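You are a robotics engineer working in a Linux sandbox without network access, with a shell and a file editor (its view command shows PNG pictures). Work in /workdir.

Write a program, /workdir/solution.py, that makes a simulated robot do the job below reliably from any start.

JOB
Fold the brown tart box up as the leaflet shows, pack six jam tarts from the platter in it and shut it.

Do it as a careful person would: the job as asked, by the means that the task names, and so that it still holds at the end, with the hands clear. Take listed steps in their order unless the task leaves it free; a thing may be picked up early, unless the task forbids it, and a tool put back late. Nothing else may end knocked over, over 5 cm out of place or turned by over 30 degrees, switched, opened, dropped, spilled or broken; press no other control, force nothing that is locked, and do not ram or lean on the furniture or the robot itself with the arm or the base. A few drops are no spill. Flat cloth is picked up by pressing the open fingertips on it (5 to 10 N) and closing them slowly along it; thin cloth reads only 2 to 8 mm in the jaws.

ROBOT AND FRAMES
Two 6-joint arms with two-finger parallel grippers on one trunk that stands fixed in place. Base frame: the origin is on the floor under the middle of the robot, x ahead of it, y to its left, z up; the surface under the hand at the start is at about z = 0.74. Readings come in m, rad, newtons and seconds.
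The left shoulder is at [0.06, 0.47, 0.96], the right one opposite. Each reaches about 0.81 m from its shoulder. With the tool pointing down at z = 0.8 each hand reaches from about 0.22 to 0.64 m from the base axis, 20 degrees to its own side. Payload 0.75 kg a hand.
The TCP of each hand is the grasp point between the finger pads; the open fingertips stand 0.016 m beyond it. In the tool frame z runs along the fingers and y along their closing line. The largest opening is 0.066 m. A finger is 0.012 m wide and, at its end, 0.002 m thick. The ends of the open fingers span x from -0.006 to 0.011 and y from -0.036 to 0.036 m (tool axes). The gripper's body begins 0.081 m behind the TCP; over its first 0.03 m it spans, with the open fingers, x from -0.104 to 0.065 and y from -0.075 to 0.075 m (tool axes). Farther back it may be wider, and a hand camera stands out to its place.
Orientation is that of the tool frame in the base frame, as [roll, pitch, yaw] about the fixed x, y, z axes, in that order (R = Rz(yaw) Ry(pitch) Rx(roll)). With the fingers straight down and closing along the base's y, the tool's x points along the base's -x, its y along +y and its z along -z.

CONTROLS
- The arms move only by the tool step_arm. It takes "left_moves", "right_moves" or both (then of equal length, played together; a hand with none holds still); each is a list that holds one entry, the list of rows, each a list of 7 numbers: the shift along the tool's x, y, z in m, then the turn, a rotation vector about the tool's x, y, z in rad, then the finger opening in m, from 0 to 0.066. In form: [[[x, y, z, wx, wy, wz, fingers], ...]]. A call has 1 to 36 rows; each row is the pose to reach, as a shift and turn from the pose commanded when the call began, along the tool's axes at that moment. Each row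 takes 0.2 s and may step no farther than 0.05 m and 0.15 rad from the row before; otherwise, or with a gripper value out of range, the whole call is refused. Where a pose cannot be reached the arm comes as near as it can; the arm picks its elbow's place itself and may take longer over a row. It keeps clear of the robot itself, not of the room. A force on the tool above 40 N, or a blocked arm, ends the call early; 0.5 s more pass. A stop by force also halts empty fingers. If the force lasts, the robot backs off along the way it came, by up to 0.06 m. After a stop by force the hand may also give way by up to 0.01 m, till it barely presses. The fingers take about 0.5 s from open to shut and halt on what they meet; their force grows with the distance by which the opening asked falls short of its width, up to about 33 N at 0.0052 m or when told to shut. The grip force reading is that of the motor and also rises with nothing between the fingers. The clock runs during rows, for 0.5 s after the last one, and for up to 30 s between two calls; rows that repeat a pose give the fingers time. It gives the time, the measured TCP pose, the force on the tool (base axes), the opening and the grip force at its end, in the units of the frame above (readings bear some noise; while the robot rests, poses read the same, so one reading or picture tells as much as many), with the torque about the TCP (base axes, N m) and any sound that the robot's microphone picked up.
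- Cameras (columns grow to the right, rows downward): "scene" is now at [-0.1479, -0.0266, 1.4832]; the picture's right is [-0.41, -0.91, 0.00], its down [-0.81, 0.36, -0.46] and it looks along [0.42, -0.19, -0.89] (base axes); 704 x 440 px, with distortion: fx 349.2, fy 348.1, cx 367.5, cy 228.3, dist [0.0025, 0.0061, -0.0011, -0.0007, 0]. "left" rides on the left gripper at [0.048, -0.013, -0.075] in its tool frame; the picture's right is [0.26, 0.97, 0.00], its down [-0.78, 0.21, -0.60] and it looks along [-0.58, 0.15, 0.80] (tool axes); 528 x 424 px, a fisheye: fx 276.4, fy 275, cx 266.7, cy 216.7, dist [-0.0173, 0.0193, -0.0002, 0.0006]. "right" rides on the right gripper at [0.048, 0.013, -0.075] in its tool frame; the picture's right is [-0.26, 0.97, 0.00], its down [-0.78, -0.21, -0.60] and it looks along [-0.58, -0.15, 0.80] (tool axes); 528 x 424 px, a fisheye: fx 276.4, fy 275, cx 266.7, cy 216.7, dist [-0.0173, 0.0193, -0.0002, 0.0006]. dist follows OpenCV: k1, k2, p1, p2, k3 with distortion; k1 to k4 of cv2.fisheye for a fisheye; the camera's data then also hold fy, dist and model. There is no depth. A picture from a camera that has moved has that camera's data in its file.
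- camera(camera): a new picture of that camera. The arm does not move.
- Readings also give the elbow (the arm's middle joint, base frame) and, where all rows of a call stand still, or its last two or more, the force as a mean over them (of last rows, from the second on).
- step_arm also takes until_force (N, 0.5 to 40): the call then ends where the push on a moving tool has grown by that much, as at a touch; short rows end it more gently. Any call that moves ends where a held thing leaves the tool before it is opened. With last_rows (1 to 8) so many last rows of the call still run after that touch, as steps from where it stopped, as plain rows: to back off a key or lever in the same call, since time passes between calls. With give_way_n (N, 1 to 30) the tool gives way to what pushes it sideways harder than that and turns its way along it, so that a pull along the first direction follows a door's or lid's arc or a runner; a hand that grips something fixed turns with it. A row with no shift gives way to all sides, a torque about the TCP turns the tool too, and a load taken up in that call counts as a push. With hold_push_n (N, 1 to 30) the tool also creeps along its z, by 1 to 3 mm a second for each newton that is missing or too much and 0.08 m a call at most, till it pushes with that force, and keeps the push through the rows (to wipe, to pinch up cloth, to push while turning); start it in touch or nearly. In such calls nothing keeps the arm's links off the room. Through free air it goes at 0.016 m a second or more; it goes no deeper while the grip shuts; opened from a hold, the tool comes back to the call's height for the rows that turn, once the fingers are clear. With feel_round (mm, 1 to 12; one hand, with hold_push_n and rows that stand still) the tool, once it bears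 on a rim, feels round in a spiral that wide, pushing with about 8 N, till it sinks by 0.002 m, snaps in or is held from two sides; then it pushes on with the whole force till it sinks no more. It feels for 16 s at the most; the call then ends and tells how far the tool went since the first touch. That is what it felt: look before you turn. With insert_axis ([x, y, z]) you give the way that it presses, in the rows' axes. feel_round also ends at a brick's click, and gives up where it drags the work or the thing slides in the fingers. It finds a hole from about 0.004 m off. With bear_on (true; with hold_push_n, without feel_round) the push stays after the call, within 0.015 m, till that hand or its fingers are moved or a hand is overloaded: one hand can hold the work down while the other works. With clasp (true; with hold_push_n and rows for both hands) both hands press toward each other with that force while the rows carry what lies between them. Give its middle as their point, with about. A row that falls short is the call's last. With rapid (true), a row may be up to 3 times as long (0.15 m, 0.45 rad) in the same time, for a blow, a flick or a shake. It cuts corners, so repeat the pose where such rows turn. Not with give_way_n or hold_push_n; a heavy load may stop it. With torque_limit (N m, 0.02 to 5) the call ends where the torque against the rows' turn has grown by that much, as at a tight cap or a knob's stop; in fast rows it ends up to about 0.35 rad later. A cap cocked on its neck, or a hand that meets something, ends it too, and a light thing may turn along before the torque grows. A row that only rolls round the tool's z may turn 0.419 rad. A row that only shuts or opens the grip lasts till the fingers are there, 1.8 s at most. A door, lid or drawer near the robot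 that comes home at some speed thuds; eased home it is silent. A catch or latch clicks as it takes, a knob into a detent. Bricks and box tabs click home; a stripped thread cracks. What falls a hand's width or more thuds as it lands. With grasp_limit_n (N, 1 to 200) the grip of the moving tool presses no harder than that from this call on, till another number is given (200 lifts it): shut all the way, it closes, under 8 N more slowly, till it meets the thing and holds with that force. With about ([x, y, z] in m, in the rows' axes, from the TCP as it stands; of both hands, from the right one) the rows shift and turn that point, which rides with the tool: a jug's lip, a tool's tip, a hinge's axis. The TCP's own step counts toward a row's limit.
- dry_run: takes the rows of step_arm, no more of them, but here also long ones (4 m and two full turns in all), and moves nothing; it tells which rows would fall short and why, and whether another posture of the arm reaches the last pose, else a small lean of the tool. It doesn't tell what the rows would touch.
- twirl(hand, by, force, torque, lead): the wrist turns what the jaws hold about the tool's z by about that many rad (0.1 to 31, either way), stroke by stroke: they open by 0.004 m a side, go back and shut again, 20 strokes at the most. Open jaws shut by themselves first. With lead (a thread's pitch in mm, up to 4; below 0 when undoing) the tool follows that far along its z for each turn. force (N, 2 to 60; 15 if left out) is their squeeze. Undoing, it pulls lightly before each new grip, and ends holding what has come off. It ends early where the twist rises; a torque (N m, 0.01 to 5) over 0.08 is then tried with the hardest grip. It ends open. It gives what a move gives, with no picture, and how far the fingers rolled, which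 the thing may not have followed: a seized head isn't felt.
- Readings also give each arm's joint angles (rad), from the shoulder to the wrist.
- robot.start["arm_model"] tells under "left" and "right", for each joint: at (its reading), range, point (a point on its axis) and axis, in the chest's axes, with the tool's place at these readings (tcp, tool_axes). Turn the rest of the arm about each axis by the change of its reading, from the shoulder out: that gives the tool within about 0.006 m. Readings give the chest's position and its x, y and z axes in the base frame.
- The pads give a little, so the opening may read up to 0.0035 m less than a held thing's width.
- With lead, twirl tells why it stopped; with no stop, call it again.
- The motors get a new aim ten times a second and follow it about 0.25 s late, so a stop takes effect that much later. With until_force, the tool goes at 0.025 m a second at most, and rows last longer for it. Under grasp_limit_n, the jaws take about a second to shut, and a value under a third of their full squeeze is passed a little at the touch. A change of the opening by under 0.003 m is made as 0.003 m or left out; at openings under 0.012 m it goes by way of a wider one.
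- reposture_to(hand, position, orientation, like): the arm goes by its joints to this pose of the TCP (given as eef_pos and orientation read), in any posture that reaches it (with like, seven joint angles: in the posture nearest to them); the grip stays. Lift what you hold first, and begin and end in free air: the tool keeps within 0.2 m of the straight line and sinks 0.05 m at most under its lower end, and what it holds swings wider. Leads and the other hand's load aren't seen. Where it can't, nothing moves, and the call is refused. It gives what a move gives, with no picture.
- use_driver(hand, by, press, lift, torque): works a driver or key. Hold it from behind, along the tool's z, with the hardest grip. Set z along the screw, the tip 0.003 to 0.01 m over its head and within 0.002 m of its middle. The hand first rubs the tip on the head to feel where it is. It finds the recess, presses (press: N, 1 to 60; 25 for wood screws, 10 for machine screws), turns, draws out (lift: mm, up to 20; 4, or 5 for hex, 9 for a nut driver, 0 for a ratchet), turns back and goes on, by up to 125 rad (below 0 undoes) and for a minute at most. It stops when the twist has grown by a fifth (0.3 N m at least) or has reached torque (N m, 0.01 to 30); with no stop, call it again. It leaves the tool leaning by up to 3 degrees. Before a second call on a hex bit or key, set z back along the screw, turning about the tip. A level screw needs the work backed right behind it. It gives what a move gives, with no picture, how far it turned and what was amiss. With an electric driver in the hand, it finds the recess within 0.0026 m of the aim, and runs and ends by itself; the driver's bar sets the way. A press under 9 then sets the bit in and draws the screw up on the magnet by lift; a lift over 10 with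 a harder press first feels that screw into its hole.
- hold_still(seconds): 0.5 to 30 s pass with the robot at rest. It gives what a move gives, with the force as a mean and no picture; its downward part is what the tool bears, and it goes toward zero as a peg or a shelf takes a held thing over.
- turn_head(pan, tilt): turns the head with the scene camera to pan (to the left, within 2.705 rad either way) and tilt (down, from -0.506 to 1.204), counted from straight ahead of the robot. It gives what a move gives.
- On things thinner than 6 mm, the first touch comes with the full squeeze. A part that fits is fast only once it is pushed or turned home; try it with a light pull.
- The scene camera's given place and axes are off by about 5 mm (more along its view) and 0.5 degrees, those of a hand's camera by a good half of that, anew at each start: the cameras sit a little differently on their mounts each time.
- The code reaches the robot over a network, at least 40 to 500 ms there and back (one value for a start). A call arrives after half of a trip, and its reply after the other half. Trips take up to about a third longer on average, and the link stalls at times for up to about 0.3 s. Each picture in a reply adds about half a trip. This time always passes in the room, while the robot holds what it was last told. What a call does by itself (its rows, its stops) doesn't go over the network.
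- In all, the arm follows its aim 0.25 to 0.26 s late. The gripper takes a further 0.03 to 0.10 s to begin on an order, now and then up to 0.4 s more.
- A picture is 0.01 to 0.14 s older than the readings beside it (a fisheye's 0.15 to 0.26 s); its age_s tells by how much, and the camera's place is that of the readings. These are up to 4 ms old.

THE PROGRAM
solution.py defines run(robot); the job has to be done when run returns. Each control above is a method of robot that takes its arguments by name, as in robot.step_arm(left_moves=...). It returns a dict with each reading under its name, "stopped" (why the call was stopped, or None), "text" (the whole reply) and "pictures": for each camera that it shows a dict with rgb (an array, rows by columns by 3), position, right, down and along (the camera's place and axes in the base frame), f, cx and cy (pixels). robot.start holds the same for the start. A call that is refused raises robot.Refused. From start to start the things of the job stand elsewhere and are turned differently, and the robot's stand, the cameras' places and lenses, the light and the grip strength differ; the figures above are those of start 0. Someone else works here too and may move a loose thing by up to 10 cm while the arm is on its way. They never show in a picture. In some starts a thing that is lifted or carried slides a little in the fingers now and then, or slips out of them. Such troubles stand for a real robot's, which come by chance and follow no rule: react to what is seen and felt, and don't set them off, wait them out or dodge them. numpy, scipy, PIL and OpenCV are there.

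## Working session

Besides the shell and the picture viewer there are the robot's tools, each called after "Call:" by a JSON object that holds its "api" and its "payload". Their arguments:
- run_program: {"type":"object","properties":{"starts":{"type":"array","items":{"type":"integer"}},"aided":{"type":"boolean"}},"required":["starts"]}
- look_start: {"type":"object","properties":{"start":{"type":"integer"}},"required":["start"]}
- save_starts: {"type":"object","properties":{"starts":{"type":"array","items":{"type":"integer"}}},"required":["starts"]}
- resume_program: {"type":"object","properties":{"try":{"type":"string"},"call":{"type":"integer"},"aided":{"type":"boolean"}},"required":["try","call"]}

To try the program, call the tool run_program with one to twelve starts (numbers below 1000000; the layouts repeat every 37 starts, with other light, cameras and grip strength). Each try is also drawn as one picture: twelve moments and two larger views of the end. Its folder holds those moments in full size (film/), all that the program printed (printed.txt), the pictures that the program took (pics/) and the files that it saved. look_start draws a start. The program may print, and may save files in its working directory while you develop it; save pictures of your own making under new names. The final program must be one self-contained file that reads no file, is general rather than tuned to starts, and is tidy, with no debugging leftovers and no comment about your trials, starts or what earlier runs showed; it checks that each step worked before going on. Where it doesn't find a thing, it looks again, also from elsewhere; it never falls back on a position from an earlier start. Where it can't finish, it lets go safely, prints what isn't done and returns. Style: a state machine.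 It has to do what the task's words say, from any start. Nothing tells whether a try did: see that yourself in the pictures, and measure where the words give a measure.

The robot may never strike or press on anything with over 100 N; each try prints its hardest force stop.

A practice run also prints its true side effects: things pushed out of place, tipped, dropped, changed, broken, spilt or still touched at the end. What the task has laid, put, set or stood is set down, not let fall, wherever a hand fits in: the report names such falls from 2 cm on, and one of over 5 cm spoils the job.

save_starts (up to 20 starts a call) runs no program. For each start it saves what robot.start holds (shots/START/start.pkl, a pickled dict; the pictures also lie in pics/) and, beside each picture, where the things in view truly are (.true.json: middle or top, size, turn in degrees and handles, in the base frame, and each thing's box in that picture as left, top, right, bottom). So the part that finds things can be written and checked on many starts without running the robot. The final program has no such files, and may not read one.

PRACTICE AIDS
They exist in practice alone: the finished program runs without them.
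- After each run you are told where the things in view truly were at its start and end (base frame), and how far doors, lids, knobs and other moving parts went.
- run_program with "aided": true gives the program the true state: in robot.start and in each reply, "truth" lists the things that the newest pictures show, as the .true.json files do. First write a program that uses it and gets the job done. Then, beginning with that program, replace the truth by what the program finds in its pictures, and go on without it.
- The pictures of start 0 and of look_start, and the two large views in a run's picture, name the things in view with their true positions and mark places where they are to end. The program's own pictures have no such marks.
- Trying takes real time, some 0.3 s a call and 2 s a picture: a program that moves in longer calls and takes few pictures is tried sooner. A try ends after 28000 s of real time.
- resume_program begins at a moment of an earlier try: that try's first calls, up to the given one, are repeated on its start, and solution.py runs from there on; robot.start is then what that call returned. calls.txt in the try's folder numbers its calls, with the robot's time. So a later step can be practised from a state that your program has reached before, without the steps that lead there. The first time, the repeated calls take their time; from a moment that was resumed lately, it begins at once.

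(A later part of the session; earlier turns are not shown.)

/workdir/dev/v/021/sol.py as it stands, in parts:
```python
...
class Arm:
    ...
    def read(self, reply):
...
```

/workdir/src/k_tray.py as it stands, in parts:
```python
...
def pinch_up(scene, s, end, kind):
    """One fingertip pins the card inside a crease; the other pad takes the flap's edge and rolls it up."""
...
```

Call:
{"api": "run_program", "payload": {"starts": [37,49,50,56,13,32,2,80], "aided": true}}

```text
start 37: the program ran to its end; ended at 353 s after 213 calls; force stops 0; side effects: none; picture: runs/162_start37/film.png
truly, at the start (base frame, m): brown tart box middle [0.305, -0.298, 0.741], turned -179.0 degrees; jam tart middle [0.485, 0.164, 0.761], turned 160.0 degrees; brown tart box inside top [0.305, -0.3, 0.743], turned -179.0 degrees; jam tart middle [0.409, 0.114, 0.761], turned 147.0 degrees; jam tart middle [0.386, -0.01, 0.761], turned -154.0 degrees; jam tart middle [0.53, 0.094, 0.761], turned 172.0 degrees; jam tart middle [0.339, 0.063, 0.761], turned 170.0 degrees; jam tart middle [0.463, 0.044, 0.761], turned 130.0 degrees; platter middle [0.436, 0.078, 0.745], turned 125.0 degrees; brown tart box left front ear middle [0.422, -0.172, 0.741], turned to 0.0 degrees (shut 90.0, open 0.0); brown tart box front wall middle [0.304, -0.175, 0.741], turned to -0.0 degrees (shut 90.0, open 0.0); brown tart box wall top middle [0.303, -0.15, 0.741], turned to 0.0 degrees (shut 90.0, open 0.0); brown tart box inner wall middle [0.303, -0.126, 0.741], turned to 0.0 degrees (shut 90.0, open 0.0); brown tart box left side middle [0.423, -0.297, 0.741], turned to 0.0 degrees (shut 90.0, open 0.0); brown tart box right front ear middle [0.186, -0.174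, 0.741], turned to 0.0 degrees (shut 90.0, open 0.0); brown tart box right side middle [0.187, -0.3, 0.741], turned to 0.0 degrees (shut 90.0, open 0.0)
truly, at the end (base frame, m): brown tart box middle [0.406, -0.274, 0.742], turned 179.0 degrees; jam tart middle [0.485, 0.164, 0.761], turned 160.0 degrees; brown tart box inside top [0.406, -0.276, 0.743], turned 179.0 degrees; jam tart middle [0.409, 0.114, 0.761], turned 147.0 degrees; jam tart middle [0.386, -0.01, 0.761], turned -154.0 degrees; jam tart middle [0.53, 0.094, 0.761], turned 172.0 degrees; jam tart middle [0.339, 0.063, 0.761], turned 170.0 degrees; jam tart middle [0.463, 0.044, 0.761], turned 130.0 degrees; brown tart box right back ear middle [0.302, -0.394, 0.763], turned to 8.0 degrees (shut 90.0, open 0.0); brown tart box right side middle [0.302, -0.272, 0.762], turned to 69.4 degrees (shut 90.0, open 0.0); brown tart box back wall middle [0.403, -0.397, 0.742], turned to -0.0 degrees (shut 90.0, open 0.0); brown tart box right lid wing middle [0.291, -0.516, 0.742], turned to 0.0 degrees (shut 90.0, open 0.0); brown tart box lid middle [0.4, -0.515, 0.741], turned to 0.0 degrees (shut 90.0, open 0.0); brown tart box left back ear middle [0.507, -0.399, 0.761], turned to -1.3 degrees (shut 90.0, open 0.0); brown tart box right front ear middle [0.305, -0.146, 0.762], turned to -0.4 degrees (shut 90.0, open 0.0); brown tart box left side middle [0.51, -0.277, 0.762], turned to 70.2 degrees (shut 90.0, open 0.0)
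truly, parts that move: brown tart box left front ear turns from 90 (shut) to 0 (open) degrees: 0 at the start, -0.6 to 41.6 on the way, 7.7 at the end; brown tart box front wall turns from 90 (shut) to 0 (open) degrees: -0 at the start, -0 to 0.5 on the way, 0.2 at the end; brown tart box wall top turns from 90 (shut) to 0 (open) degrees: 0 at the start, 0 to 0.1 on the way, -0 at the end; brown tart box inner wall turns from 90 (shut) to 0 (open) degrees: 0 at the start, 0 to 0 on the way, 0 at the end; brown tart box left side turns from 90 (shut) to 0 (open) degrees: 0 at the start, 0 to 135.5 on the way, 70.2 at the end; brown tart box right front ear turns from 90 (shut) to 0 (open) degrees: 0 at the start, -0.4 to 0.6 on the way, -0.4 at the end; brown tart box right side turns from 90 (shut) to 0 (open) degrees: 0 at the start, 0 to 134.5 on the way, 69.4 at the end; brown tart box back wall turns from 90 (shut) to 0 (open) degrees: -0 at the start, -0.3 to 0.6 on the way, -0 at the end

start 49: the program ran to its end; ended at 318 s after 189 calls; force stops 0; side effects: none; picture: runs/162_start49/film.png
truly, at the start (base frame, m): brown tart box middle [0.381, -0.302, 0.741], turned 146.0 degrees; jam tart middle [0.306, 0.094, 0.761], turned 19.0 degrees; brown tart box inside top [0.381, -0.304, 0.743], turned 146.0 degrees; jam tart middle [0.386, 0.252, 0.761], turned 54.0 degrees; jam tart middle [0.378, 0.052, 0.761], turned 7.0 degrees; jam tart middle [0.422, 0.132, 0.761], turned -6.0 degrees; jam tart middle [0.343, 0.169, 0.761], turned -23.0 degrees; jam tart middle [0.461, 0.209, 0.761], turned 17.0 degrees; brown tart box right front ear middle [0.355, -0.132, 0.741], turned to 0.0 degrees (shut 90.0, open 0.0); brown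 tart box wall top middle [0.465, -0.18, 0.741], turned to 0.0 degrees (shut 90.0, open 0.0); brown tart box front wall middle [0.451, -0.201, 0.741], turned to -0.0 degrees (shut 90.0, open 0.0); brown tart box inner wall middle [0.479, -0.16, 0.741], turned to 0.0 degrees (shut 90.0, open 0.0); platter middle [0.382, 0.152, 0.745], turned -27.0 degrees; brown tart box right side middle [0.284, -0.236, 0.741], turned to 0.0 degrees (shut 90.0, open 0.0); brown tart box left front ear middle [0.55, -0.265, 0.741], turned to 0.0 degrees (shut 90.0, open 0.0); brown tart box left side middle [0.479, -0.369, 0.741], turned to 0.0 degrees (shut 90.0, open 0.0)
truly, at the end (base frame, m): brown tart box middle [0.448, -0.227, 0.742], turned 174.0 degrees; jam tart middle [0.306, 0.094, 0.761], turned 19.0 degrees; brown tart box inside top [0.448, -0.228, 0.743], turned 174.0 degrees; jam tart middle [0.386, 0.252, 0.761], turned 54.0 degrees; jam tart middle [0.378, 0.052, 0.761], turned 7.0 degrees; jam tart middle [0.422, 0.132, 0.761], turned -6.0 degrees; jam tart middle [0.343, 0.169, 0.761], turned -23.0 degrees; jam tart middle [0.461, 0.209, 0.761], turned 17.0 degrees; brown tart box right back ear middle [0.337, -0.339, 0.763], turned to 7.0 degrees (shut 90.0, open 0.0); brown tart box right side middle [0.346, -0.217, 0.762], turned to 72.6 degrees (shut 90.0, open 0.0); brown tart box back wall middle [0.436, -0.349, 0.742], turned to -0.1 degrees (shut 90.0, open 0.0); brown tart box right lid wing middle [0.316, -0.459, 0.742], turned to 0.0 degrees (shut 90.0, open 0.0); brown tart box lid middle [0.425, -0.467, 0.741], turned to 0.1 degrees (shut 90.0, open 0.0); brown tart box left back ear middle [0.536, -0.358, 0.763], turned to 7.6 degrees (shut 90.0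, open 0.0); brown tart box right front ear middle [0.357, -0.092, 0.762], turned to -0.8 degrees (shut 90.0, open 0.0); brown tart box left side middle [0.551, -0.237, 0.762], turned to 71.0 degrees (shut 90.0, open 0.0)
truly, parts that move: brown tart box right front ear turns from 90 (shut) to 0 (open) degrees: 0 at the start, -0.8 to 0 on the way, -0.8 at the end; brown tart box wall top turns from 90 (shut) to 0 (open) degrees: 0 at the start, 0 to 0 on the way, 0 at the end; brown tart box front wall turns from 90 (shut) to 0 (open) degrees: -0 at the start, -0 to 0.1 on the way, 0.1 at the end; brown tart box inner wall turns from 90 (shut) to 0 (open) degrees: 0 at the start, 0 to 0 on the way, 0 at the end; brown tart box right side turns from 90 (shut) to 0 (open) degrees: 0 at the start, 0 to 134.9 on the way, 72.6 at the end; brown tart box left front ear turns from 90 (shut) to 0 (open) degrees: 0 at the start, -1.6 to 0 on the way, -1.2 at the end; brown tart box left side turns from 90 (shut) to 0 (open) degrees: 0 at the start, -0.1 to 136.2 on the way, 71 at the end; brown tart box right back ear turns from 90 (shut) to 0 (open) degrees: 0 at the start, -0.3 to 44 on the way, 7 at the end

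start 50: the program ran to its end; ended at 607 s after 429 calls; force stops 0; side effects: none; picture: runs/162_start50/film.png
truly, at the start (base frame, m): brown tart box middle [0.477, -0.269, 0.741], turned -162.0 degrees; jam tart middle [0.48, 0.184, 0.761], turned -158.0 degrees; brown tart box inside top [0.477, -0.271, 0.743], turned -162.0 degrees; jam tart middle [0.366, 0.14, 0.761], turned 177.0 degrees; jam tart middle [0.447, 0.107, 0.761], turned 160.0 degrees; jam tart middle [0.408, 0.022, 0.761], turned -124.0 degrees; jam tart middle [0.331, 0.062, 0.761], turned -160.0 degrees; jam tart middle [0.407, 0.223, 0.761], turned -170.0 degrees; platter middle [0.407, 0.123, 0.745], turned 155.0 degrees; brown tart box right front ear middle [0.327, -0.185, 0.741], turned to 0.0 degrees (shut 90.0, open 0.0); brown tart box inner wall middle [0.425, -0.104, 0.741], turned to 0.0 degrees (shut 90.0, open 0.0); brown tart box wall top middle [0.432, -0.128, 0.741], turned to 0.0 degrees (shut 90.0, open 0.0); brown tart box front wall middle [0.44, -0.151, 0.741], turned to -0.0 degrees (shut 90.0, open 0.0); brown tart box right side middle [0.364, -0.305, 0.741], turned to 0.0 degrees (shut 90.0, open 0.0); brown tart box left front ear middle [0.552, -0.114, 0.741], turned to 0.0 degrees (shut 90.0, open 0.0); brown tart box left side middle [0.589, -0.233, 0.741], turned to 0.0 degrees (shut 90.0, open 0.0)
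truly, at the end (base frame, m): brown tart box middle [0.417, -0.439, 0.742], turned -32.0 degrees; jam tart middle [0.48, 0.184, 0.761], turned -158.0 degrees; brown tart box inside top [0.418, -0.437, 0.743], turned -32.0 degrees; jam tart middle [0.366, 0.14, 0.761], turned 177.0 degrees; jam tart middle [0.447, 0.107, 0.761], turned 160.0 degrees; jam tart middle [0.408, 0.022, 0.761], turned -124.0 degrees; jam tart middle [0.331, 0.062, 0.761], turned -160.0 degrees; jam tart middle [0.407, 0.223, 0.761], turned -170.0 degrees; brown tart box left front ear middle [0.251, -0.483, 0.742], turned to 1.2 degrees (shut 90.0, open 0.0); brown tart box front wall middle [0.352, -0.543, 0.742], turned to -0.0 degrees (shut 90.0, open 0.0); brown tart box left side middle [0.317, -0.376, 0.742], turned to -0.0 degrees (shut 90.0, open 0.0); brown tart box wall top middle [0.339, -0.564, 0.742], turned to 0.7 degrees (shut 90.0, open 0.0); brown tart box inner wall middle [0.326, -0.585, 0.742], turned to 0.9 degrees (shut 90.0, open 0.0); brown tart box right front ear middle [0.451, -0.607, 0.742], turned to 0.8 degrees (shut 90.0, open 0.0); brown tart box left back ear middle [0.382, -0.272, 0.743], turned to 3.5 degrees (shut 90.0, open 0.0); brown tart box right side middle [0.517, -0.501, 0.742], turned to 1.2 degrees (shut 90.0, open 0.0)
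truly, parts that move: brown tart box right front ear turns from 90 (shut) to 0 (open) degrees: 0 at the start, 0 to 1.3 on the way, 0.8 at the end; brown tart box inner wall turns from 90 (shut) to 0 (open) degrees: 0 at the start, 0 to 0.9 on the way, 0.9 at the end; brown tart box wall top turns from 90 (shut) to 0 (open) degrees: 0 at the start, 0 to 0.7 on the way, 0.7 at the end; brown tart box front wall turns from 90 (shut) to 0 (open) degrees: -0 at the start, -1 to -0 on the way, -0 at the end; brown tart box right side turns from 90 (shut) to 0 (open) degrees: 0 at the start, -4.3 to 37.1 on the way, 1.2 at the end; brown tart box left front ear turns from 90 (shut) to 0 (open) degrees: 0 at the start, 0 to 1.2 on the way, 1.2 at the end; brown tart box left side turns from 90 (shut) to 0 (open) degrees: 0 at the start, 0 to 1 on the way, -0 at the end; brown tart box right back ear turns from 90 (shut) to 0 (open) degrees: 0 at the start, 0 to 42.9 on the way, 13.7 at the end
Trying again, as the box can't be found.
Going on, though the box can't be found.
Trying again, as the box isn't where it was.
Giving up: the side walls are not up, and nothing after that is done.

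start 56: the program ran to its end; ended at 275 s after 186 calls; force stops 0; side effects: none; picture: runs/162_start56/film.png
truly, at the start (base frame, m): brown tart box middle [0.352, -0.292, 0.741], turned 176.0 degrees; jam tart middle [0.385, 0.033, 0.761], turned -61.0 degrees; brown tart box inside top [0.352, -0.293, 0.743], turned 176.0 degrees; jam tart middle [0.47, 0.046, 0.761], turned -37.0 degrees; jam tart middle [0.368, 0.119, 0.761], turned -77.0 degrees; jam tart middle [0.286, 0.105, 0.761], turned -35.0 degrees; jam tart middle [0.294, 0.023, 0.761], turned -47.0 degrees; jam tart middle [0.461, 0.133, 0.761], turned -1.0 degrees; platter middle [0.377, 0.077, 0.745], turned -82.0 degrees; brown tart box front wall middle [0.36, -0.169, 0.741], turned to -0.0 degrees (shut 90.0, open 0.0); brown tart box wall top middle [0.362, -0.144, 0.741], turned to 0.0 degrees (shut 90.0, open 0.0); brown tart box inner wall middle [0.363, -0.119, 0.741], turned to 0.0 degrees (shut 90.0, open 0.0); brown tart box left front ear middle [0.478, -0.174, 0.741], turned to 0.0 degrees (shut 90.0, open 0.0); brown tart box right front ear middle [0.242, -0.159, 0.741], turned to 0.0 degrees (shut 90.0, open 0.0); brown tart box left side middle [0.47, -0.299, 0.741], turned to 0.0 degrees (shut 90.0, open 0.0); brown tart box right side middle [0.234, -0.284, 0.741], turned to 0.0 degrees (shut 90.0, open 0.0)
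truly, at the end (base frame, m): brown tart box middle [0.388, -0.241, 0.742], turned 174.0 degrees; jam tart middle [0.385, 0.033, 0.761], turned -61.0 degrees; brown tart box inside top [0.388, -0.242, 0.743], turned 174.0 degrees; jam tart middle [0.47, 0.046, 0.761], turned -37.0 degrees; jam tart middle [0.368, 0.119, 0.761], turned -77.0 degrees; jam tart middle [0.286, 0.105, 0.761], turned -35.0 degrees; jam tart middle [0.294, 0.023, 0.761], turned -47.0 degrees; jam tart middle [0.461, 0.133, 0.761], turned -1.0 degrees; brown tart box left back ear middle [0.475, -0.374, 0.763], turned to 6.3 degrees (shut 90.0, open 0.0); brown tart box left side middle [0.491, -0.252, 0.762], turned to 70.7 degrees (shut 90.0, open 0.0); brown tart box back wall middle [0.374, -0.363, 0.742], turned to -0.0 degrees (shut 90.0, open 0.0); brown tart box left lid wing middle [0.469, -0.495, 0.742], turned to 0.1 degrees (shut 90.0, open 0.0); brown tart box lid middle [0.361, -0.48, 0.741], turned to 0.0 degrees (shut 90.0, open 0.0); brown tart box right back ear middle [0.272, -0.351, 0.762], turned to 6.7 degrees (shut 90.0, open 0.0); brown tart box left front ear middle [0.505, -0.128, 0.762], turned to -1.3 degrees (shut 90.0, open 0.0); brown tart box right side middle [0.283, -0.229, 0.761], turned to 65.5 degrees (shut 90.0, open 0.0)
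truly, parts that move: brown tart box front wall turns from 90 (shut) to 0 (open) degrees: -0 at the start, -0 to 0.2 on the way, 0.1 at the end; brown tart box wall top turns from 90 (shut) to 0 (open) degrees: 0 at the start, 0 to 0 on the way, 0 at the end; brown tart box inner wall turns from 90 (shut) to 0 (open) degrees: 0 at the start, 0 to 0 on the way, 0 at the end; brown tart box left front ear turns from 90 (shut) to 0 (open) degrees: 0 at the start, -1.3 to 0.1 on the way, -1.3 at the end; brown tart box right front ear turns from 90 (shut) to 0 (open) degrees: 0 at the start, 0 to 0 on the way, 0 at the end; brown tart box left side turns from 90 (shut) to 0 (open) degrees: 0 at the start, -0.1 to 135.8 on the way, 70.7 at the end; brown tart box right side turns from 90 (shut) to 0 (open) degrees: 0 at the start, 0 to 128.5 on the way, 65.5 at the end; brown tart box back wall turns from 90 (shut) to 0 (open) degrees: -0 at the start, -0.1 to 0.5 on the way, -0 at the end

start 13: the program ran to its end; ended at 283 s after 177 calls; force stops 0; side effects: none; picture: runs/162_start13/film.png
truly, at the start (base frame, m): brown tart box middle [0.477, -0.269, 0.741], turned -162.0 degrees; jam tart middle [0.48, 0.184, 0.761], turned -158.0 degrees; brown tart box inside top [0.477, -0.271, 0.743], turned -162.0 degrees; jam tart middle [0.366, 0.14, 0.761], turned 177.0 degrees; jam tart middle [0.447, 0.107, 0.761], turned 160.0 degrees; jam tart middle [0.408, 0.022, 0.761], turned -124.0 degrees; jam tart middle [0.331, 0.062, 0.761], turned -160.0 degrees; jam tart middle [0.407, 0.223, 0.761], turned -170.0 degrees; platter middle [0.407, 0.123, 0.745], turned 155.0 degrees; brown tart box right front ear middle [0.327, -0.185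, 0.741], turned to 0.0 degrees (shut 90.0, open 0.0); brown tart box inner wall middle [0.425, -0.104, 0.741], turned to 0.0 degrees (shut 90.0, open 0.0); brown tart box wall top middle [0.432, -0.128, 0.741], turned to 0.0 degrees (shut 90.0, open 0.0); brown tart box front wall middle [0.44, -0.151, 0.741], turned to -0.0 degrees (shut 90.0, open 0.0); brown tart box right side middle [0.364, -0.305, 0.741], turned to 0.0 degrees (shut 90.0, open 0.0); brown tart box left front ear middle [0.552, -0.114, 0.741], turned to 0.0 degrees (shut 90.0, open 0.0)
truly, at the end (base frame, m): brown tart box middle [0.404, -0.242, 0.742], turned 174.0 degrees; jam tart middle [0.48, 0.184, 0.761], turned -158.0 degrees; brown tart box inside top [0.404, -0.244, 0.743], turned 174.0 degrees; jam tart middle [0.366, 0.14, 0.761], turned 177.0 degrees; jam tart middle [0.447, 0.107, 0.761], turned 160.0 degrees; jam tart middle [0.408, 0.022, 0.761], turned -124.0 degrees; jam tart middle [0.331, 0.062, 0.761], turned -160.0 degrees; jam tart middle [0.407, 0.223, 0.761], turned -170.0 degrees; brown tart box left back ear middle [0.491, -0.375, 0.763], turned to 6.0 degrees (shut 90.0, open 0.0); brown tart box left side middle [0.507, -0.253, 0.762], turned to 71.0 degrees (shut 90.0, open 0.0); brown tart box back wall middle [0.39, -0.364, 0.742], turned to -0.1 degrees (shut 90.0, open 0.0); brown tart box left lid wing middle [0.485, -0.497, 0.742], turned to 0.1 degrees (shut 90.0, open 0.0); brown tart box lid middle [0.377, -0.482, 0.741], turned to 0.1 degrees (shut 90.0, open 0.0); brown tart box right back ear middle [0.291, -0.352, 0.763], turned to 8.2 degrees (shut 90.0, open 0.0); brown tart box left front ear middle [0.521, -0.129, 0.762], turned to -1.3 degrees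 (shut 90.0, open 0.0); brown tart box right side middle [0.302, -0.23, 0.762], turned to 72.2 degrees (shut 90.0, open 0.0)
truly, parts that move: brown tart box right front ear turns from 90 (shut) to 0 (open) degrees: 0 at the start, -0.1 to 0 on the way, -0.1 at the end; brown tart box inner wall turns from 90 (shut) to 0 (open) degrees: 0 at the start, 0 to 0 on the way, -0 at the end; brown tart box wall top turns from 90 (shut) to 0 (open) degrees: 0 at the start, 0 to 0 on the way, -0 at the end; brown tart box front wall turns from 90 (shut) to 0 (open) degrees: -0 at the start, -0 to 0.1 on the way, 0.1 at the end; brown tart box right side turns from 90 (shut) to 0 (open) degrees: 0 at the start, 0 to 134.1 on the way, 72.2 at the end; brown tart box left front ear turns from 90 (shut) to 0 (open) degrees: 0 at the start, -1.5 to 0 on the way, -1.3 at the end; brown tart box right back ear turns from 90 (shut) to 0 (open) degrees: 0 at the start, 0 to 46.2 on the way, 8.2 at the end; brown tart box right lid wing turns from 90 (shut) to 0 (open) degrees: 0 at the start, 0 to 0.1 on the way, 0.1 at the end

start 32: the program ran to its end; ended at 307 s after 172 calls; force stops 0; side effects: none; picture: runs/162_start32/film.png
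truly, at the start (base frame, m): brown tart box middle [0.312, -0.268, 0.741], turned 149.0 degrees; jam tart middle [0.442, 0.234, 0.761], turned 19.0 degrees; brown tart box inside top [0.311, -0.27, 0.743], turned 149.0 degrees; jam tart middle [0.325, 0.19, 0.761], turned -21.0 degrees; jam tart middle [0.366, 0.274, 0.761], turned 55.0 degrees; jam tart middle [0.364, 0.074, 0.761], turned 9.0 degrees; jam tart middle [0.291, 0.114, 0.761], turned 21.0 degrees; jam tart middle [0.406, 0.155, 0.761], turned -4.0 degrees; platter middle [0.365, 0.174, 0.745], turned -26.0 degrees; brown tart box right front ear middle [0.275, -0.1, 0.741], turned to 0.0 degrees (shut 90.0, open 0.0); brown tart box wall top middle [0.388, -0.141, 0.741], turned to 0.0 degrees (shut 90.0, open 0.0); brown tart box front wall middle [0.375, -0.162, 0.741], turned to -0.0 degrees (shut 90.0, open 0.0); brown tart box inner wall middle [0.4, -0.12, 0.741], turned to 0.0 degrees (shut 90.0, open 0.0); brown tart box right side middle [0.21, -0.208, 0.741], turned to 0.0 degrees (shut 90.0, open 0.0); brown tart box left front ear middle [0.477, -0.221, 0.741], turned to -0.0 degrees (shut 90.0, open 0.0); brown tart box left side middle [0.413, -0.329, 0.741], turned to 0.0 degrees (shut 90.0, open 0.0)
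truly, at the end (base frame, m): brown tart box middle [0.418, -0.21, 0.742], turned 173.0 degrees; jam tart middle [0.442, 0.234, 0.761], turned 19.0 degrees; brown tart box inside top [0.417, -0.212, 0.743], turned 173.0 degrees; jam tart middle [0.325, 0.19, 0.761], turned -21.0 degrees; jam tart middle [0.366, 0.274, 0.761], turned 55.0 degrees; jam tart middle [0.364, 0.074, 0.761], turned 9.0 degrees; jam tart middle [0.291, 0.114, 0.761], turned 21.0 degrees; jam tart middle [0.406, 0.155, 0.761], turned -4.0 degrees; brown tart box right back ear middle [0.303, -0.32, 0.763], turned to 8.2 degrees (shut 90.0, open 0.0); brown tart box right side middle [0.314, -0.198, 0.762], turned to 69.6 degrees (shut 90.0, open 0.0); brown tart box back wall middle [0.403, -0.333, 0.742], turned to -0.1 degrees (shut 90.0, open 0.0); brown tart box right lid wing middle [0.281, -0.44, 0.742], turned to 0.1 degrees (shut 90.0, open 0.0); brown tart box lid middle [0.389, -0.45, 0.741], turned to 0.1 degrees (shut 90.0, open 0.0); brown tart box left back ear middle [0.503, -0.344, 0.763], turned to 7.6 degrees (shut 90.0, open 0.0); brown tart box right front ear middle [0.329, -0.073, 0.762], turned to -0.3 degrees (shut 90.0, open 0.0); brown tart box left side middle [0.521, -0.222, 0.762], turned to 69.2 degrees (shut 90.0, open 0.0)
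truly, parts that move: brown tart box right front ear turns from 90 (shut) to 0 (open) degrees: 0 at the start, -0.3 to 0.5 on the way, -0.3 at the end; brown tart box wall top turns from 90 (shut) to 0 (open) degrees: 0 at the start, 0 to 0 on the way, -0 at the end; brown tart box front wall turns from 90 (shut) to 0 (open) degrees: -0 at the start, -0 to 0.6 on the way, 0.2 at the end; brown tart box inner wall turns from 90 (shut) to 0 (open) degrees: 0 at the start, 0 to 0 on the way, 0 at the end; brown tart box right side turns from 90 (shut) to 0 (open) degrees: 0 at the start, -0.1 to 134.5 on the way, 69.6 at the end; brown tart box left front ear turns from 90 (shut) to 0 (open) degrees: -0 at the start, -0.7 to -0 on the way, -0.7 at the end; brown tart box left side turns from 90 (shut) to 0 (open) degrees: 0 at the start, -0.1 to 134.8 on the way, 69.2 at the end; brown tart box right back ear turns from 90 (shut) to 0 (open) degrees: 0 at the start, -0.1 to 46.5 on the way, 8.2 at the end

start 2: the program ran to its end; ended at 299 s after 215 calls; force stops 0; side effects: none; picture: runs/162_start2/film.png
truly, at the start (base frame, m): brown tart box middle [0.364, -0.248, 0.741], turned -178.0 degrees; jam tart middle [0.324, 0.174, 0.761], turned 148.0 degrees; brown tart box inside top [0.364, -0.249, 0.743], turned -178.0 degrees; jam tart middle [0.498, 0.214, 0.761], turned 138.0 degrees; jam tart middle [0.432, 0.111, 0.761], turned 108.0 degrees; jam tart middle [0.513, 0.132, 0.761], turned 150.0 degrees; jam tart middle [0.408, 0.195, 0.761], turned 125.0 degrees; jam tart middle [0.341, 0.089, 0.761], turned -176.0 degrees; brown tart box wall top middle [0.358, -0.1, 0.741], turned to 0.0 degrees (shut 90.0, open 0.0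); brown tart box front wall middle [0.359, -0.124, 0.741], turned to -0.0 degrees (shut 90.0, open 0.0); brown tart box inner wall middle [0.357, -0.075, 0.741], turned to 0.0 degrees (shut 90.0, open 0.0); brown tart box right front ear middle [0.241, -0.127, 0.741], turned to 0.0 degrees (shut 90.0, open 0.0); brown tart box left front ear middle [0.477, -0.117, 0.741], turned to 0.0 degrees (shut 90.0, open 0.0); brown tart box right side middle [0.246, -0.253, 0.741], turned to 0.0 degrees (shut 90.0, open 0.0); platter middle [0.419, 0.152, 0.745], turned 104.0 degrees; brown tart box left side middle [0.482, -0.243, 0.741], turned to 0.0 degrees (shut 90.0, open 0.0)
truly, at the end (base frame, m): brown tart box middle [0.353, -0.249, 0.742], turned -179.0 degrees; jam tart middle [0.324, 0.174, 0.761], turned 148.0 degrees; brown tart box inside top [0.353, -0.251, 0.743], turned -179.0 degrees; jam tart middle [0.498, 0.214, 0.761], turned 138.0 degrees; jam tart middle [0.432, 0.111, 0.761], turned 108.0 degrees; jam tart middle [0.513, 0.132, 0.761], turned 150.0 degrees; jam tart middle [0.408, 0.195, 0.761], turned 125.0 degrees; jam tart middle [0.341, 0.089, 0.761], turned -176.0 degrees; brown tart box left back ear middle [0.455, -0.37, 0.763], turned to 8.5 degrees (shut 90.0, open 0.0); brown tart box left side middle [0.457, -0.248, 0.762], turned to 69.9 degrees (shut 90.0, open 0.0); brown tart box back wall middle [0.355, -0.373, 0.742], turned to -0.1 degrees (shut 90.0, open 0.0); brown tart box left lid wing middle [0.465, -0.492, 0.742], turned to 0.1 degrees (shut 90.0, open 0.0); brown tart box lid middle [0.356, -0.491, 0.741], turned to 0.1 degrees (shut 90.0, open 0.0); brown tart box right back ear middle [0.252, -0.373, 0.762], turned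 to 7.9 degrees (shut 90.0, open 0.0); brown tart box left front ear middle [0.455, -0.123, 0.762], turned to -0.9 degrees (shut 90.0, open 0.0); brown tart box right side middle [0.247, -0.251, 0.761], turned to 65.1 degrees (shut 90.0, open 0.0)
truly, parts that move: brown tart box wall top turns from 90 (shut) to 0 (open) degrees: 0 at the start, 0 to 0 on the way, 0 at the end; brown tart box front wall turns from 90 (shut) to 0 (open) degrees: -0 at the start, -0 to -0 on the way, 0 at the end; brown tart box inner wall turns from 90 (shut) to 0 (open) degrees: 0 at the start, 0 to 0 on the way, 0 at the end; brown tart box right front ear turns from 90 (shut) to 0 (open) degrees: 0 at the start, 0 to 0 on the way, 0 at the end; brown tart box left front ear turns from 90 (shut) to 0 (open) degrees: 0 at the start, -0.9 to 0 on the way, -0.9 at the end; brown tart box right side turns from 90 (shut) to 0 (open) degrees: 0 at the start, 0 to 128.4 on the way, 65.1 at the end; brown tart box left side turns from 90 (shut) to 0 (open) degrees: 0 at the start, -0.1 to 135 on the way, 69.9 at the end; brown tart box back wall turns from 90 (shut) to 0 (open) degrees: -0 at the start, -0.1 to 1.1 on the way, -0.1 at the end

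start 80: the program ran to its end; ended at 208 s after 149 calls; force stops 0; side effects: none; picture: runs/162_start80/film.png
truly, at the start (base frame, m): brown tart box middle [0.374, -0.241, 0.741], turned -170.0 degrees; jam tart middle [0.372, 0.052, 0.761], turned -72.0 degrees; brown tart box inside top [0.375, -0.243, 0.743], turned -170.0 degrees; jam tart middle [0.289, 0.142, 0.761], turned -46.0 degrees; jam tart middle [0.466, 0.135, 0.761], turned -12.0 degrees; jam tart middle [0.373, 0.14, 0.761], turned -88.0 degrees; jam tart middle [0.458, 0.049, 0.761], turned -48.0 degrees; jam tart middle [0.281, 0.06, 0.761], turned -58.0 degrees; brown tart box wall top middle [0.35, -0.095, 0.741], turned to 0.0 degrees (shut 90.0, open 0.0); brown tart box front wall middle [0.354, -0.12, 0.741], turned to -0.0 degrees (shut 90.0, open 0.0); brown tart box inner wall middle [0.346, -0.071, 0.741], turned to 0.0 degrees (shut 90.0, open 0.0); brown tart box right front ear middle [0.237, -0.137, 0.741], turned to 0.0 degrees (shut 90.0, open 0.0); brown tart box left front ear middle [0.47, -0.098, 0.741], turned to 0.0 degrees (shut 90.0, open 0.0); platter middle [0.373, 0.097, 0.745], turned -93.0 degrees; brown tart box right side middle [0.258, -0.261, 0.741], turned to 0.0 degrees (shut 90.0, open 0.0); brown tart box left side middle [0.491, -0.222, 0.741], turned to 0.0 degrees (shut 90.0, open 0.0)
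truly, at the end (base frame, m): brown tart box middle [0.42, -0.219, 0.742], turned 174.0 degrees; jam tart middle [0.372, 0.052, 0.761], turned -72.0 degrees; brown tart box inside top [0.42, -0.22, 0.743], turned 174.0 degrees; jam tart middle [0.289, 0.142, 0.761], turned -46.0 degrees; jam tart middle [0.466, 0.135, 0.761], turned -12.0 degrees; jam tart middle [0.373, 0.14, 0.761], turned -88.0 degrees; jam tart middle [0.458, 0.049, 0.761], turned -48.0 degrees; jam tart middle [0.281, 0.06, 0.761], turned -58.0 degrees; brown tart box left back ear middle [0.508, -0.351, 0.762], turned to 5.6 degrees (shut 90.0, open 0.0); brown tart box left side middle [0.523, -0.229, 0.762], turned to 70.3 degrees (shut 90.0, open 0.0); brown tart box back wall middle [0.407, -0.341, 0.742], turned to -0.0 degrees (shut 90.0, open 0.0); brown tart box left lid wing middle [0.503, -0.473, 0.742], turned to 0.0 degrees (shut 90.0, open 0.0); brown tart box lid middle [0.395, -0.458, 0.741], turned to 0.0 degrees (shut 90.0, open 0.0); leaflet middle [0.739, -0.26, 0.873], turned -91.0 degrees; brown tart box right back ear middle [0.307, -0.33, 0.763], turned to 8.3 degrees (shut 90.0, open 0.0); brown tart box left front ear middle [0.537, -0.105, 0.762], turned to -1.4 degrees (shut 90.0, open 0.0)
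truly, parts that move: brown tart box wall top turns from 90 (shut) to 0 (open) degrees: 0 at the start, 0 to 0 on the way, -0 at the end; brown tart box front wall turns from 90 (shut) to 0 (open) degrees: -0 at the start, -0 to 0.1 on the way, 0 at the end; brown tart box inner wall turns from 90 (shut) to 0 (open) degrees: 0 at the start, 0 to 0 on the way, -0 at the end; brown tart box right front ear turns from 90 (shut) to 0 (open) degrees: 0 at the start, -0.6 to 0 on the way, -0.6 at the end; brown tart box left front ear turns from 90 (shut) to 0 (open) degrees: 0 at the start, -1.4 to 0 on the way, -1.4 at the end; brown tart box right side turns from 90 (shut) to 0 (open) degrees: 0 at the start, -0.1 to 134.8 on the way, 68.9 at the end; brown tart box left side turns from 90 (shut) to 0 (open) degrees: 0 at the start, -0.1 to 135.7 on the way, 70.3 at the end; brown tart box right lid wing turns from 90 (shut) to 0 (open) degrees: 0 at the start, 0 to 0 on the way, 0 at the end
```

```bash
cd /workdir; n=$(grep -n "PRINT" runs/162_start50/log.txt | head -1 | cut -d: -f1); head -$n runs/162_start50/log.txt | grep -B12 -A13 "pinch_up -1 -1 lever" | tail -42 | cut -c1-170; ls runs/162_start50/ck | head -8 | tr '\n' ' '; for s in 37 49 56 13 32 2 80; do echo -n "$s: "; grep -o "> pinch_up.*" runs/162_start$s/log.txt | awk '{printf "%s ", substr($5,1,1)}'; echo; done
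```

```text
  26   34.1 == raise_sides
  26   34.1  > pinch_up -1 -1 ear
  29   37.5   fit sr [100.  98.] at [ 472.7 -267.2   17.7] err [-4.3  1.8 -0.3]  
  29   37.5   fit sr [100.  98.] at [ 472.8 -267.2   17.7] err [-4.2  1.8 -0.3]  
  30   40.1     do r pinch_up 1875 miss [-0.7  0.2  0.2] w 66.0/64 sq 0 F [0. 0. 1.]
  31   43.2     do r pinch_up 1877 miss [-1.5  0.7 -0.8] w 59.4/51 sq 6 F [-2.  1. 18.]
  32   46.0     do r pinch_up 1880 miss [-1.5 -0.4 -0.8] w 55.5/48 sq 5 F [-1. -1. 16.]
  33   47.6     do r pinch_up 1883 miss [-1.2 -2.8 -0.2] w 52.2/44 sq 6 F [-3. -2. 21.]
  34   49.1     do r pinch_up 1887 miss [-0.7 -1.4  0.1] w 52.8/43 sq 7 F [-3. -0. 14.]
  35   51.1     do r pinch_up 1889 miss [-1.3 -0.7 -0.4] w 64.2/64 sq 0 F [-0. -0. -2.]
  37   51.1   fit sr [100.  92.] at [ 473.2 -265.3   17.3] err [-3.8  1.7  0.3]  nbe18/18
  37   51.1 == raise_sides
  37   51.1  > pinch_up -1 -1 lever
  40   55.7   fit sr [100.  98.] at [ 472.4 -264.9   17.3] err [-4.6  2.1  0.3]  nbe18/18
  41   57.9     do r pinch_up 1875 miss [-0.7  0.   0.4] w 59.1/59 sq 0 F [ 1. -0.  1.]
  42   61.0     do r pinch_up 1877 miss [-1.  -0.1 -1. ] w 49.5/46 sq 9 F [-1. -0. 12.]
  43   63.8     do r pinch_up 1880 miss [-2.4 -0.3  0. ] w 47.4/40 sq 10 F [-7.  1. 20.]
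  44   65.4     do r pinch_up 1883 miss [-4.4 -0.7 -0.3] w 40.5/40 sq 6 F [-11.   1.  21.]
  45   67.0     do r pinch_up 1887 miss [-0.4 -1.7 -3. ] w 38.7/40 sq 0 F [ 2. -2. 10.]
  46   69.0     do r pinch_up 1889 miss [-1.5 -1.5 -0.4] w 52.5/52 sq 0 F [-1.  0. -3.]
  48   69.0   fit sr [69.  0.] at [ 481.9 -267.1   18.1] err [ 0.9 -1.1  1.1] TILT 13 ns13/11 nbe18/20
  48   69.0   fit s [51.] at [ 481.6 -267.5   18. ] err [ 0.6 -1.5  1. ] TILT 13 ns13/11 nbe18/20
  48   69.0   fit sr [64.  3.] at [ 510.4 -266.6   18.8] err [29.4 -0.6  1.8] TILT 13 ns23/11* nbe17/20
  48   69.0   fit sr [60.  7.] at [ 479.8 -267.9   17.4] err [-1.2 -1.9  0.4] TILT 13 bac9/-2* fs-3 ns13/11 nbe18/20
  48   69.0   fit sr [68.  5.] at [ 510.1 -266.7   18.6] err [29.1 -0.7  1.6] TILT 13 bac-6/-2 ns24/11* nbe17/20
  48   69.0   fit sr [63.  3.] at [ 510.3 -266.8   18.8] err [29.3 -0.8  1.8] TILT 13 ns24/11* nbe18/20
0000_0.0_survey.pkl 0006_8.0_learn_right_arm.pkl 0026_34.1_raise_sides.pkl 0037_51.1_raise_sides.pkl 0048_69.0_raise_sides.pkl 0086_142.9_raise_sides.pkl 0099_171.9_raise_sides.pkl 0114_193.9_raise_sides.pkl 37: e l l l w e e l w 
49: e e l w w e l w w 
56: e l l w e l w w 
13: e l w e l w w 
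32: e l l w w e l l w 
2: e e l l w e l l l w w 
80: e l w e l w 
```

```bash
cd /workdir; cat > t/levers.py <<'E'
import glob,re,sys,numpy as np
for f in sorted(glob.glob('/workdir/runs/%s_start*/log.txt'%sys.argv[1])):
    L=open(f).read().split('\n')
    for i,l in enumerate(L):
        m=re.search(r'> pinch_up (-?1) (-?1) lever',l)
        if not m: continue
        w=[];res='';stop=''
        for k in L[i+1:i+30]:
            if '==' in k: break
            if '!' in k: stop='L' if 'left the' in k else 'S'
            d=re.search(r'do r pinch_up.*miss \[(.*?)\] w ([\d.]+)/(\d+) sq (\d+)',k)
            if d: x=d[1].split();w.append('%s/%s x%+.0f z%+.0f'%(d[2],d[4],float(x[0])*int(m[1]),float(x[2])))
            d=re.search(r'fit (\w+) (\[.*?\]).* '+('fs' if m[1]=='1' else 'ns')+r'(-?\d+/?\d*)',k)
            if d and len(w)>2 and not res: res=d[2]+' '+d[3]
        print(f.split('/')[3][9:],m[1],m[2],' | '.join(w[1:5]),res,stop)
E
python t/levers.py 162 | head -24; sed -n '/^class Fit/,$p' src/e_estimate.py
```

```text
13 -1 -1 54.1/10 x+0 z-1 | 52.0/9 x-0 z-0 | 46.4/6 x+2 z-0 | 46.6/7 x+3 z+0 [100.  90.] 13/16 
13 1 -1 53.2/9 x+0 z-0 | 49.8/5 x+2 z+0 | 44.4/4 x+3 z+0 | 39.9/0 x-2 z+2 [100.  97.] 12/11 L
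2 -1 -1 53.0/9 x+2 z-0 | 40.0/0 x+4 z-2 | 37.6/0 x+8 z+0 | 39.0/0 x+1 z+0  
2 -1 -1 51.7/9 x+3 z-1 | 49.7/8 x+4 z-0 | 46.7/3 x+4 z-0 | 47.8/7 x+2 z+0 [100.  91.] 15/17 
2 1 -1 52.8/8 x-0 z-0 | 48.1/8 x+1 z-0 | 37.3/0 x-0 z-1 | 38.1/0 x-2 z+0 [100. 100.] 6/5 
2 1 -1 46.7/1 x+2 z-0 | 39.8/1 x+4 z-0 | 37.8/0 x+2 z-1 | 38.7/0 x-3 z-2 [100.  99.] 8/8 
2 1 -1 53.2/9 x-2 z-0 | 50.1/9 x-2 z-0 | 43.9/3 x+2 z+0 | 39.6/0 x-1 z-0 [100.  98.] 16/16 L
32 1 -1 53.6/9 x-2 z-1 | 38.4/0 x-0 z-3 | 36.3/0 x+4 z+0 | 37.8/0 x+1 z+0 [76. 99.] 7/7 
32 1 -1 51.2/9 x-2 z-1 | 41.5/4 x+1 z-1 | 40.6/2 x+4 z+0 | 40.6/3 x+0 z+0 [74. 98.] 15/14 
32 -1 -1 46.5/2 x+4 z-0 | 37.5/0 x+8 z-3 | 35.0/0 x+10 z-1 | 38.1/0 x+1 z-1  
32 -1 -1 53.3/9 x+1 z-0 | 51.2/9 x+1 z+0 | 49.0/3 x+1 z+1 | 50.2/5 x+2 z+1 [99. 92.] 16/16 
37 1 1 55.1/9 x-1 z-1 | 39.0/0 x-6 z-3 | 37.1/0 x+1 z+1 | 38.2/0 x-1 z+0  
37 1 1 52.2/8 x+0 z-0 | 38.1/0 x-1 z-2 | 36.6/0 x+5 z+1 | 38.3/0 x-1 z+0 [76. 82.] 5/6 
37 1 1 52.5/9 x-0 z-0 | 43.5/5 x+2 z-1 | 42.3/3 x+7 z+1 | 42.3/3 x-1 z+1 [ 74. 100.] 15/15 
37 -1 -1 51.8/10 x+3 z-1 | 48.7/9 x+4 z-0 | 46.9/4 x+4 z+1 | 49.0/6 x+2 z+0 [100.  90.] 15/17 
49 1 -1 50.8/9 x-0 z-1 | 47.4/5 x+3 z-0 | 40.8/5 x+4 z-1 | 39.6/0 x+1 z+0 [99. 96.] 13/12 L
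49 -1 -1 52.9/8 x+1 z-1 | 47.5/7 x+3 z-1 | 37.0/0 x+6 z-4 | 38.2/0 x+0 z-2 [100.  81.] 10/13 
50 -1 -1 49.5/9 x+1 z-1 | 47.4/10 x+2 z+0 | 40.5/6 x+4 z-0 | 38.7/0 x+0 z-3 [69.  0.] 13/11 
56 -1 -1 53.5/8 x+2 z-1 | 48.3/5 x+4 z-0 | 39.5/0 x+4 z-2 | 40.0/0 x+0 z+0 [100. 100.] 3/5 
56 -1 -1 53.7/8 x+1 z-1 | 49.8/6 x+2 z-1 | 44.7/6 x+4 z-0 | 45.5/7 x+3 z+0 [100.  89.] 17/22 
56 1 -1 52.5/9 x-1 z-0 | 48.0/6 x+2 z+1 | 42.3/4 x+3 z+0 | 40.3/0 x-2 z+0 [100.  98.] 11/11 
80 -1 -1 48.8/8 x+1 z-1 | 47.1/8 x+4 z-0 | 45.3/3 x+3 z+1 | 47.6/6 x+2 z+0 [100.  90.] 16/17 
80 1 -1 52.7/9 x+0 z-0 | 50.6/8 x+1 z-0 | 44.6/6 x+2 z-0 | 44.4/4 x-1 z+0 [100.  97.] 17/17 
class Fit:
    """Finds the box and its folds in pictures, near what is expected, and updates the estimate."""

    def __init__(self, estimate, pictures):
        self.estimate, self.pictures = estimate, pictures
        self.prior = estimate.x.copy(), estimate.cov.copy()
        self.doubt = estimate.cov.copy()        # how far off the estimate may still be
        self.search_pose()
        for fold in FOLDS:
            if self.doubt[ANGLE[fold], ANGLE[fold]] > (2.4 * DEG) ** 2:
                self.search_fold(fold)
        self.search_pose()
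        self.refine()

    def undo(self):
        self.estimate.x, self.estimate.cov = (part.copy() for part in self.prior)

    def search_pose(self, reach=70):
        """Tries a grid over the three ways in which the box as a whole may be farthest off."""
        sights = [Sight(self.estimate, picture) for picture in self.pictures]
        jacobian = np.vstack([sight.jacobian()[0] for sight in sights])
        weight = np.concatenate([sight.weight for sight in sights])
        if len(weight) < 12:
            return
        evidence = np.vstack([sight.evidence(np.arange(-reach, reach + 1.0)[None]) for sight in sights])
        values, vectors = np.linalg.eigh(self.doubt[:BOX.stop, :BOX.stop])
        root = np.pad(vectors * np.sqrt(np.maximum(values, 0)), ((0, len(FOLDS)), (0, 0)))
        ways = root @ np.linalg.svd(jacobian @ root * weight[:, None], full_matrices=False)[2][:3].T
        ticks = np.linspace(-3.6, 3.6, 19)
        self.doubt -= (1 - 0.25 ** 2) * ways @ ways.T
        blur = np.hypot(0.7, spread_of(jacobian, self.doubt))
        likely = np.zeros(evidence.shape, np.float32)
        for width in 2.0 ** np.arange(-0.5, 5, 0.5):
            rows = blur > width / 1.2
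            if rows.any():
                smooth = cv2.GaussianBlur(np.exp(2.5 * evidence[rows]), (2 * int(3 * width) + 1, 1), width)
                likely[rows] = np.log(smooth) * weight[rows, None]
        grid = np.array(list(itertools.product(ticks, repeat=3)))
        columns = np.clip(np.rint(jacobian @ ways @ grid.T) + reach, 0, 2 * reach).astype(int)
        score = np.take_along_axis(likely, columns, 1).sum(0) - 0.8 * (grid ** 2).sum(1)
        self.estimate.x += ways @ grid[score.argmax()]

    def search_fold(self, fold):
        """Tries one fold at angles around the expected one."""
        estimate, k = self.estimate, ANGLE[fold]
        expected, spread = estimate.x[k], np.sqrt(self.doubt[k, k])
        step = max(2 * DEG, spread / 4)
        self.doubt[k, :] = self.doubt[:, k] = 0
        self.doubt[k, k] = (0.4 * step) ** 2
        scores = {}
        for angle in np.arange(max(expected - 3.4 * spread, min(expected, 0) - 4 * DEG), expected + 3.5 * spread, step):
            estimate.x[k], scores[angle] = angle, -0.3 * ((angle - expected) / spread) ** 2
            for picture in self.pictures:
                sight = Sight(estimate, picture, carried_by(fold))
                blur = np.hypot(0.6, spread_of(sight.jacobian()[0], self.doubt))[:, None]
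                ticks = np.linspace(-2, 2, 11)
                likely = np.exp(2.5 * sight.evidence(blur * ticks)) @ unit(np.exp(-ticks ** 2 / 4)) ** 2
                scores[angle] += np.log(likely) @ sight.weight / 2.5
        estimate.x[k] = max(scores, key=scores.get)
        self.doubt[k, k] = (0.7 * step) ** 2

    def refine(self, rounds=6):
        """Gauss-Newton steps toward the nearest edges, in narrowing windows."""
        estimate, count = self.estimate, len(self.pictures)
        jitter = np.concatenate([JITTER * (0.3 if p.camera == "scene" else 1) for p in self.pictures])
        prior_x = np.r_[self.prior[0], 0 * jitter]
        prior_information = np.linalg.inv(block_diag(self.prior[1], np.diag(jitter ** 2)))
        x = np.r_[estimate.x, 0 * jitter]
        for k in range(rounds):
            self.sights, parts = [], []
            for i, picture in enumerate(self.pictures):
                sight = Sight(estimate, picture, jitter=x[STATES + 6 * i:][:6])
                jacobian, by_camera = sight.jacobian()
                window = np.clip(2.5 * spread_of(jacobian, self.doubt) * 0.6 ** k, 2.0 + 2.0 * 0.6 ** k, 30)
                ticks = np.linspace(-1, 1, int(np.clip(5 * window.max(initial=0), 21, 121)))
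                evidence = sight.evidence(ticks * window[:, None])
                best = (evidence - 0.2 * ticks ** 2).argmax(1)
                sight.strength = evidence[np.arange(len(best)), best] * (abs(ticks[best]) < 1)
                noise = np.hypot(0.5, 0.4 * MM * picture.focal[0] / sight.distance)
                parts.append((np.c_[jacobian, np.kron(np.eye(count)[i], by_camera)], ticks[best] * window, window,
                              ramp(sight.strength, 0.05, 0.4) * sight.weight ** 2 / 2 / noise ** 2))
                self.sights.append(sight)
            jacobian, miss, window, weight = (np.concatenate(part) for part in zip(*parts))
            step = np.zeros(len(x))
            for _ in range(4):
                robust = weight / (1 + ((miss - jacobian @ step) / (0.4 * window)) ** 2) ** 2
                information = prior_information + jacobian.T @ (jacobian * robust[:, None])
                step = np.linalg.solve(information, jacobian.T @ (robust * miss) + prior_information @ (prior_x - x))
            x += step
            estimate.x = x[:STATES].copy()
        cov = np.linalg.inv(information)[:STATES, :STATES]
        estimate.cov = (cov + cov.T) / 2

    def agreement(self, panels=NAMES):
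        """For each picture, the share of the panels' outline that it bears out; NaN if it shows too little."""
        shares = []
        for sight in self.sights:
            rows = sight.outline & (sight.strength != 0) & np.isin(np.take(NAMES, EDGE_PANEL[sight.index]), panels)
            shares.append((sight.strength[rows] > 0.15).mean() if rows.sum() > 10 else np.nan)
        return np.array(shares)

    def support(self, panel):
        """The share of a panel's cut edges that is borne out, in the picture that agrees least; NaN if unseen."""
        shares = []
        for sight in self.sights:
            rows = (EDGE_PANEL[sight.index] == NAMES.index(panel)) & (sight.strength != 0)
            rows &= sight.outline if sight.picture.camera == "scene" else ~sight.crease
            if rows.sum() >= 8:
                shares.append((sight.strength[rows] > 0.15).mean())
        return min(shares, default=np.nan)

    @property
    def score(self):
        return sum(sight.strength @ sight.weight for sight in self.sights)


def search_box(estimate, picture, reach=0.15, turn=0.7):
    """Looks for the box, folded as it is, farther from where it was; returns the best place."""
    sight, place = Sight(estimate, picture), estimate.place
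    edge = np.flatnonzero(sight.outline)[::2]
    evidence = ((picture.card - picture.table) * picture.clear).astype(np.float32)
    rays = [picture.rays(sight.pixels[edge] + sight.normal[edge] * offset) for offset in (-4, 5)]
    inner, outer = (picture.eye + ray * sight.distance[edge, None] - sight.origin for ray in rays)
    best = (-np.inf, place)
    for scale in (1, 0.15):
        ticks, centre = np.linspace(-reach, reach, 31 if scale == 1 else 13) * scale, best[1]
        origins = np.array([(centre[0] + dx, centre[1] + dy, TABLE_Z) for dx in ticks for dy in ticks])
        for yaw in centre[2] + np.linspace(-turn, turn, 21 if scale == 1 else 9) * scale:
            scores = [read_map(evidence, picture.project(origins[:, None] + points @ rot_z(yaw - place[2]).T)).sum(1)
                      for points in (inner, outer)]
            k = (scores[0] - scores[1]).argmax()
            best = max(best, ((scores[0] - scores[1])[k], np.r_[origins[k, :2], yaw]), key=lambda option: option[0])
    return best[1]
```

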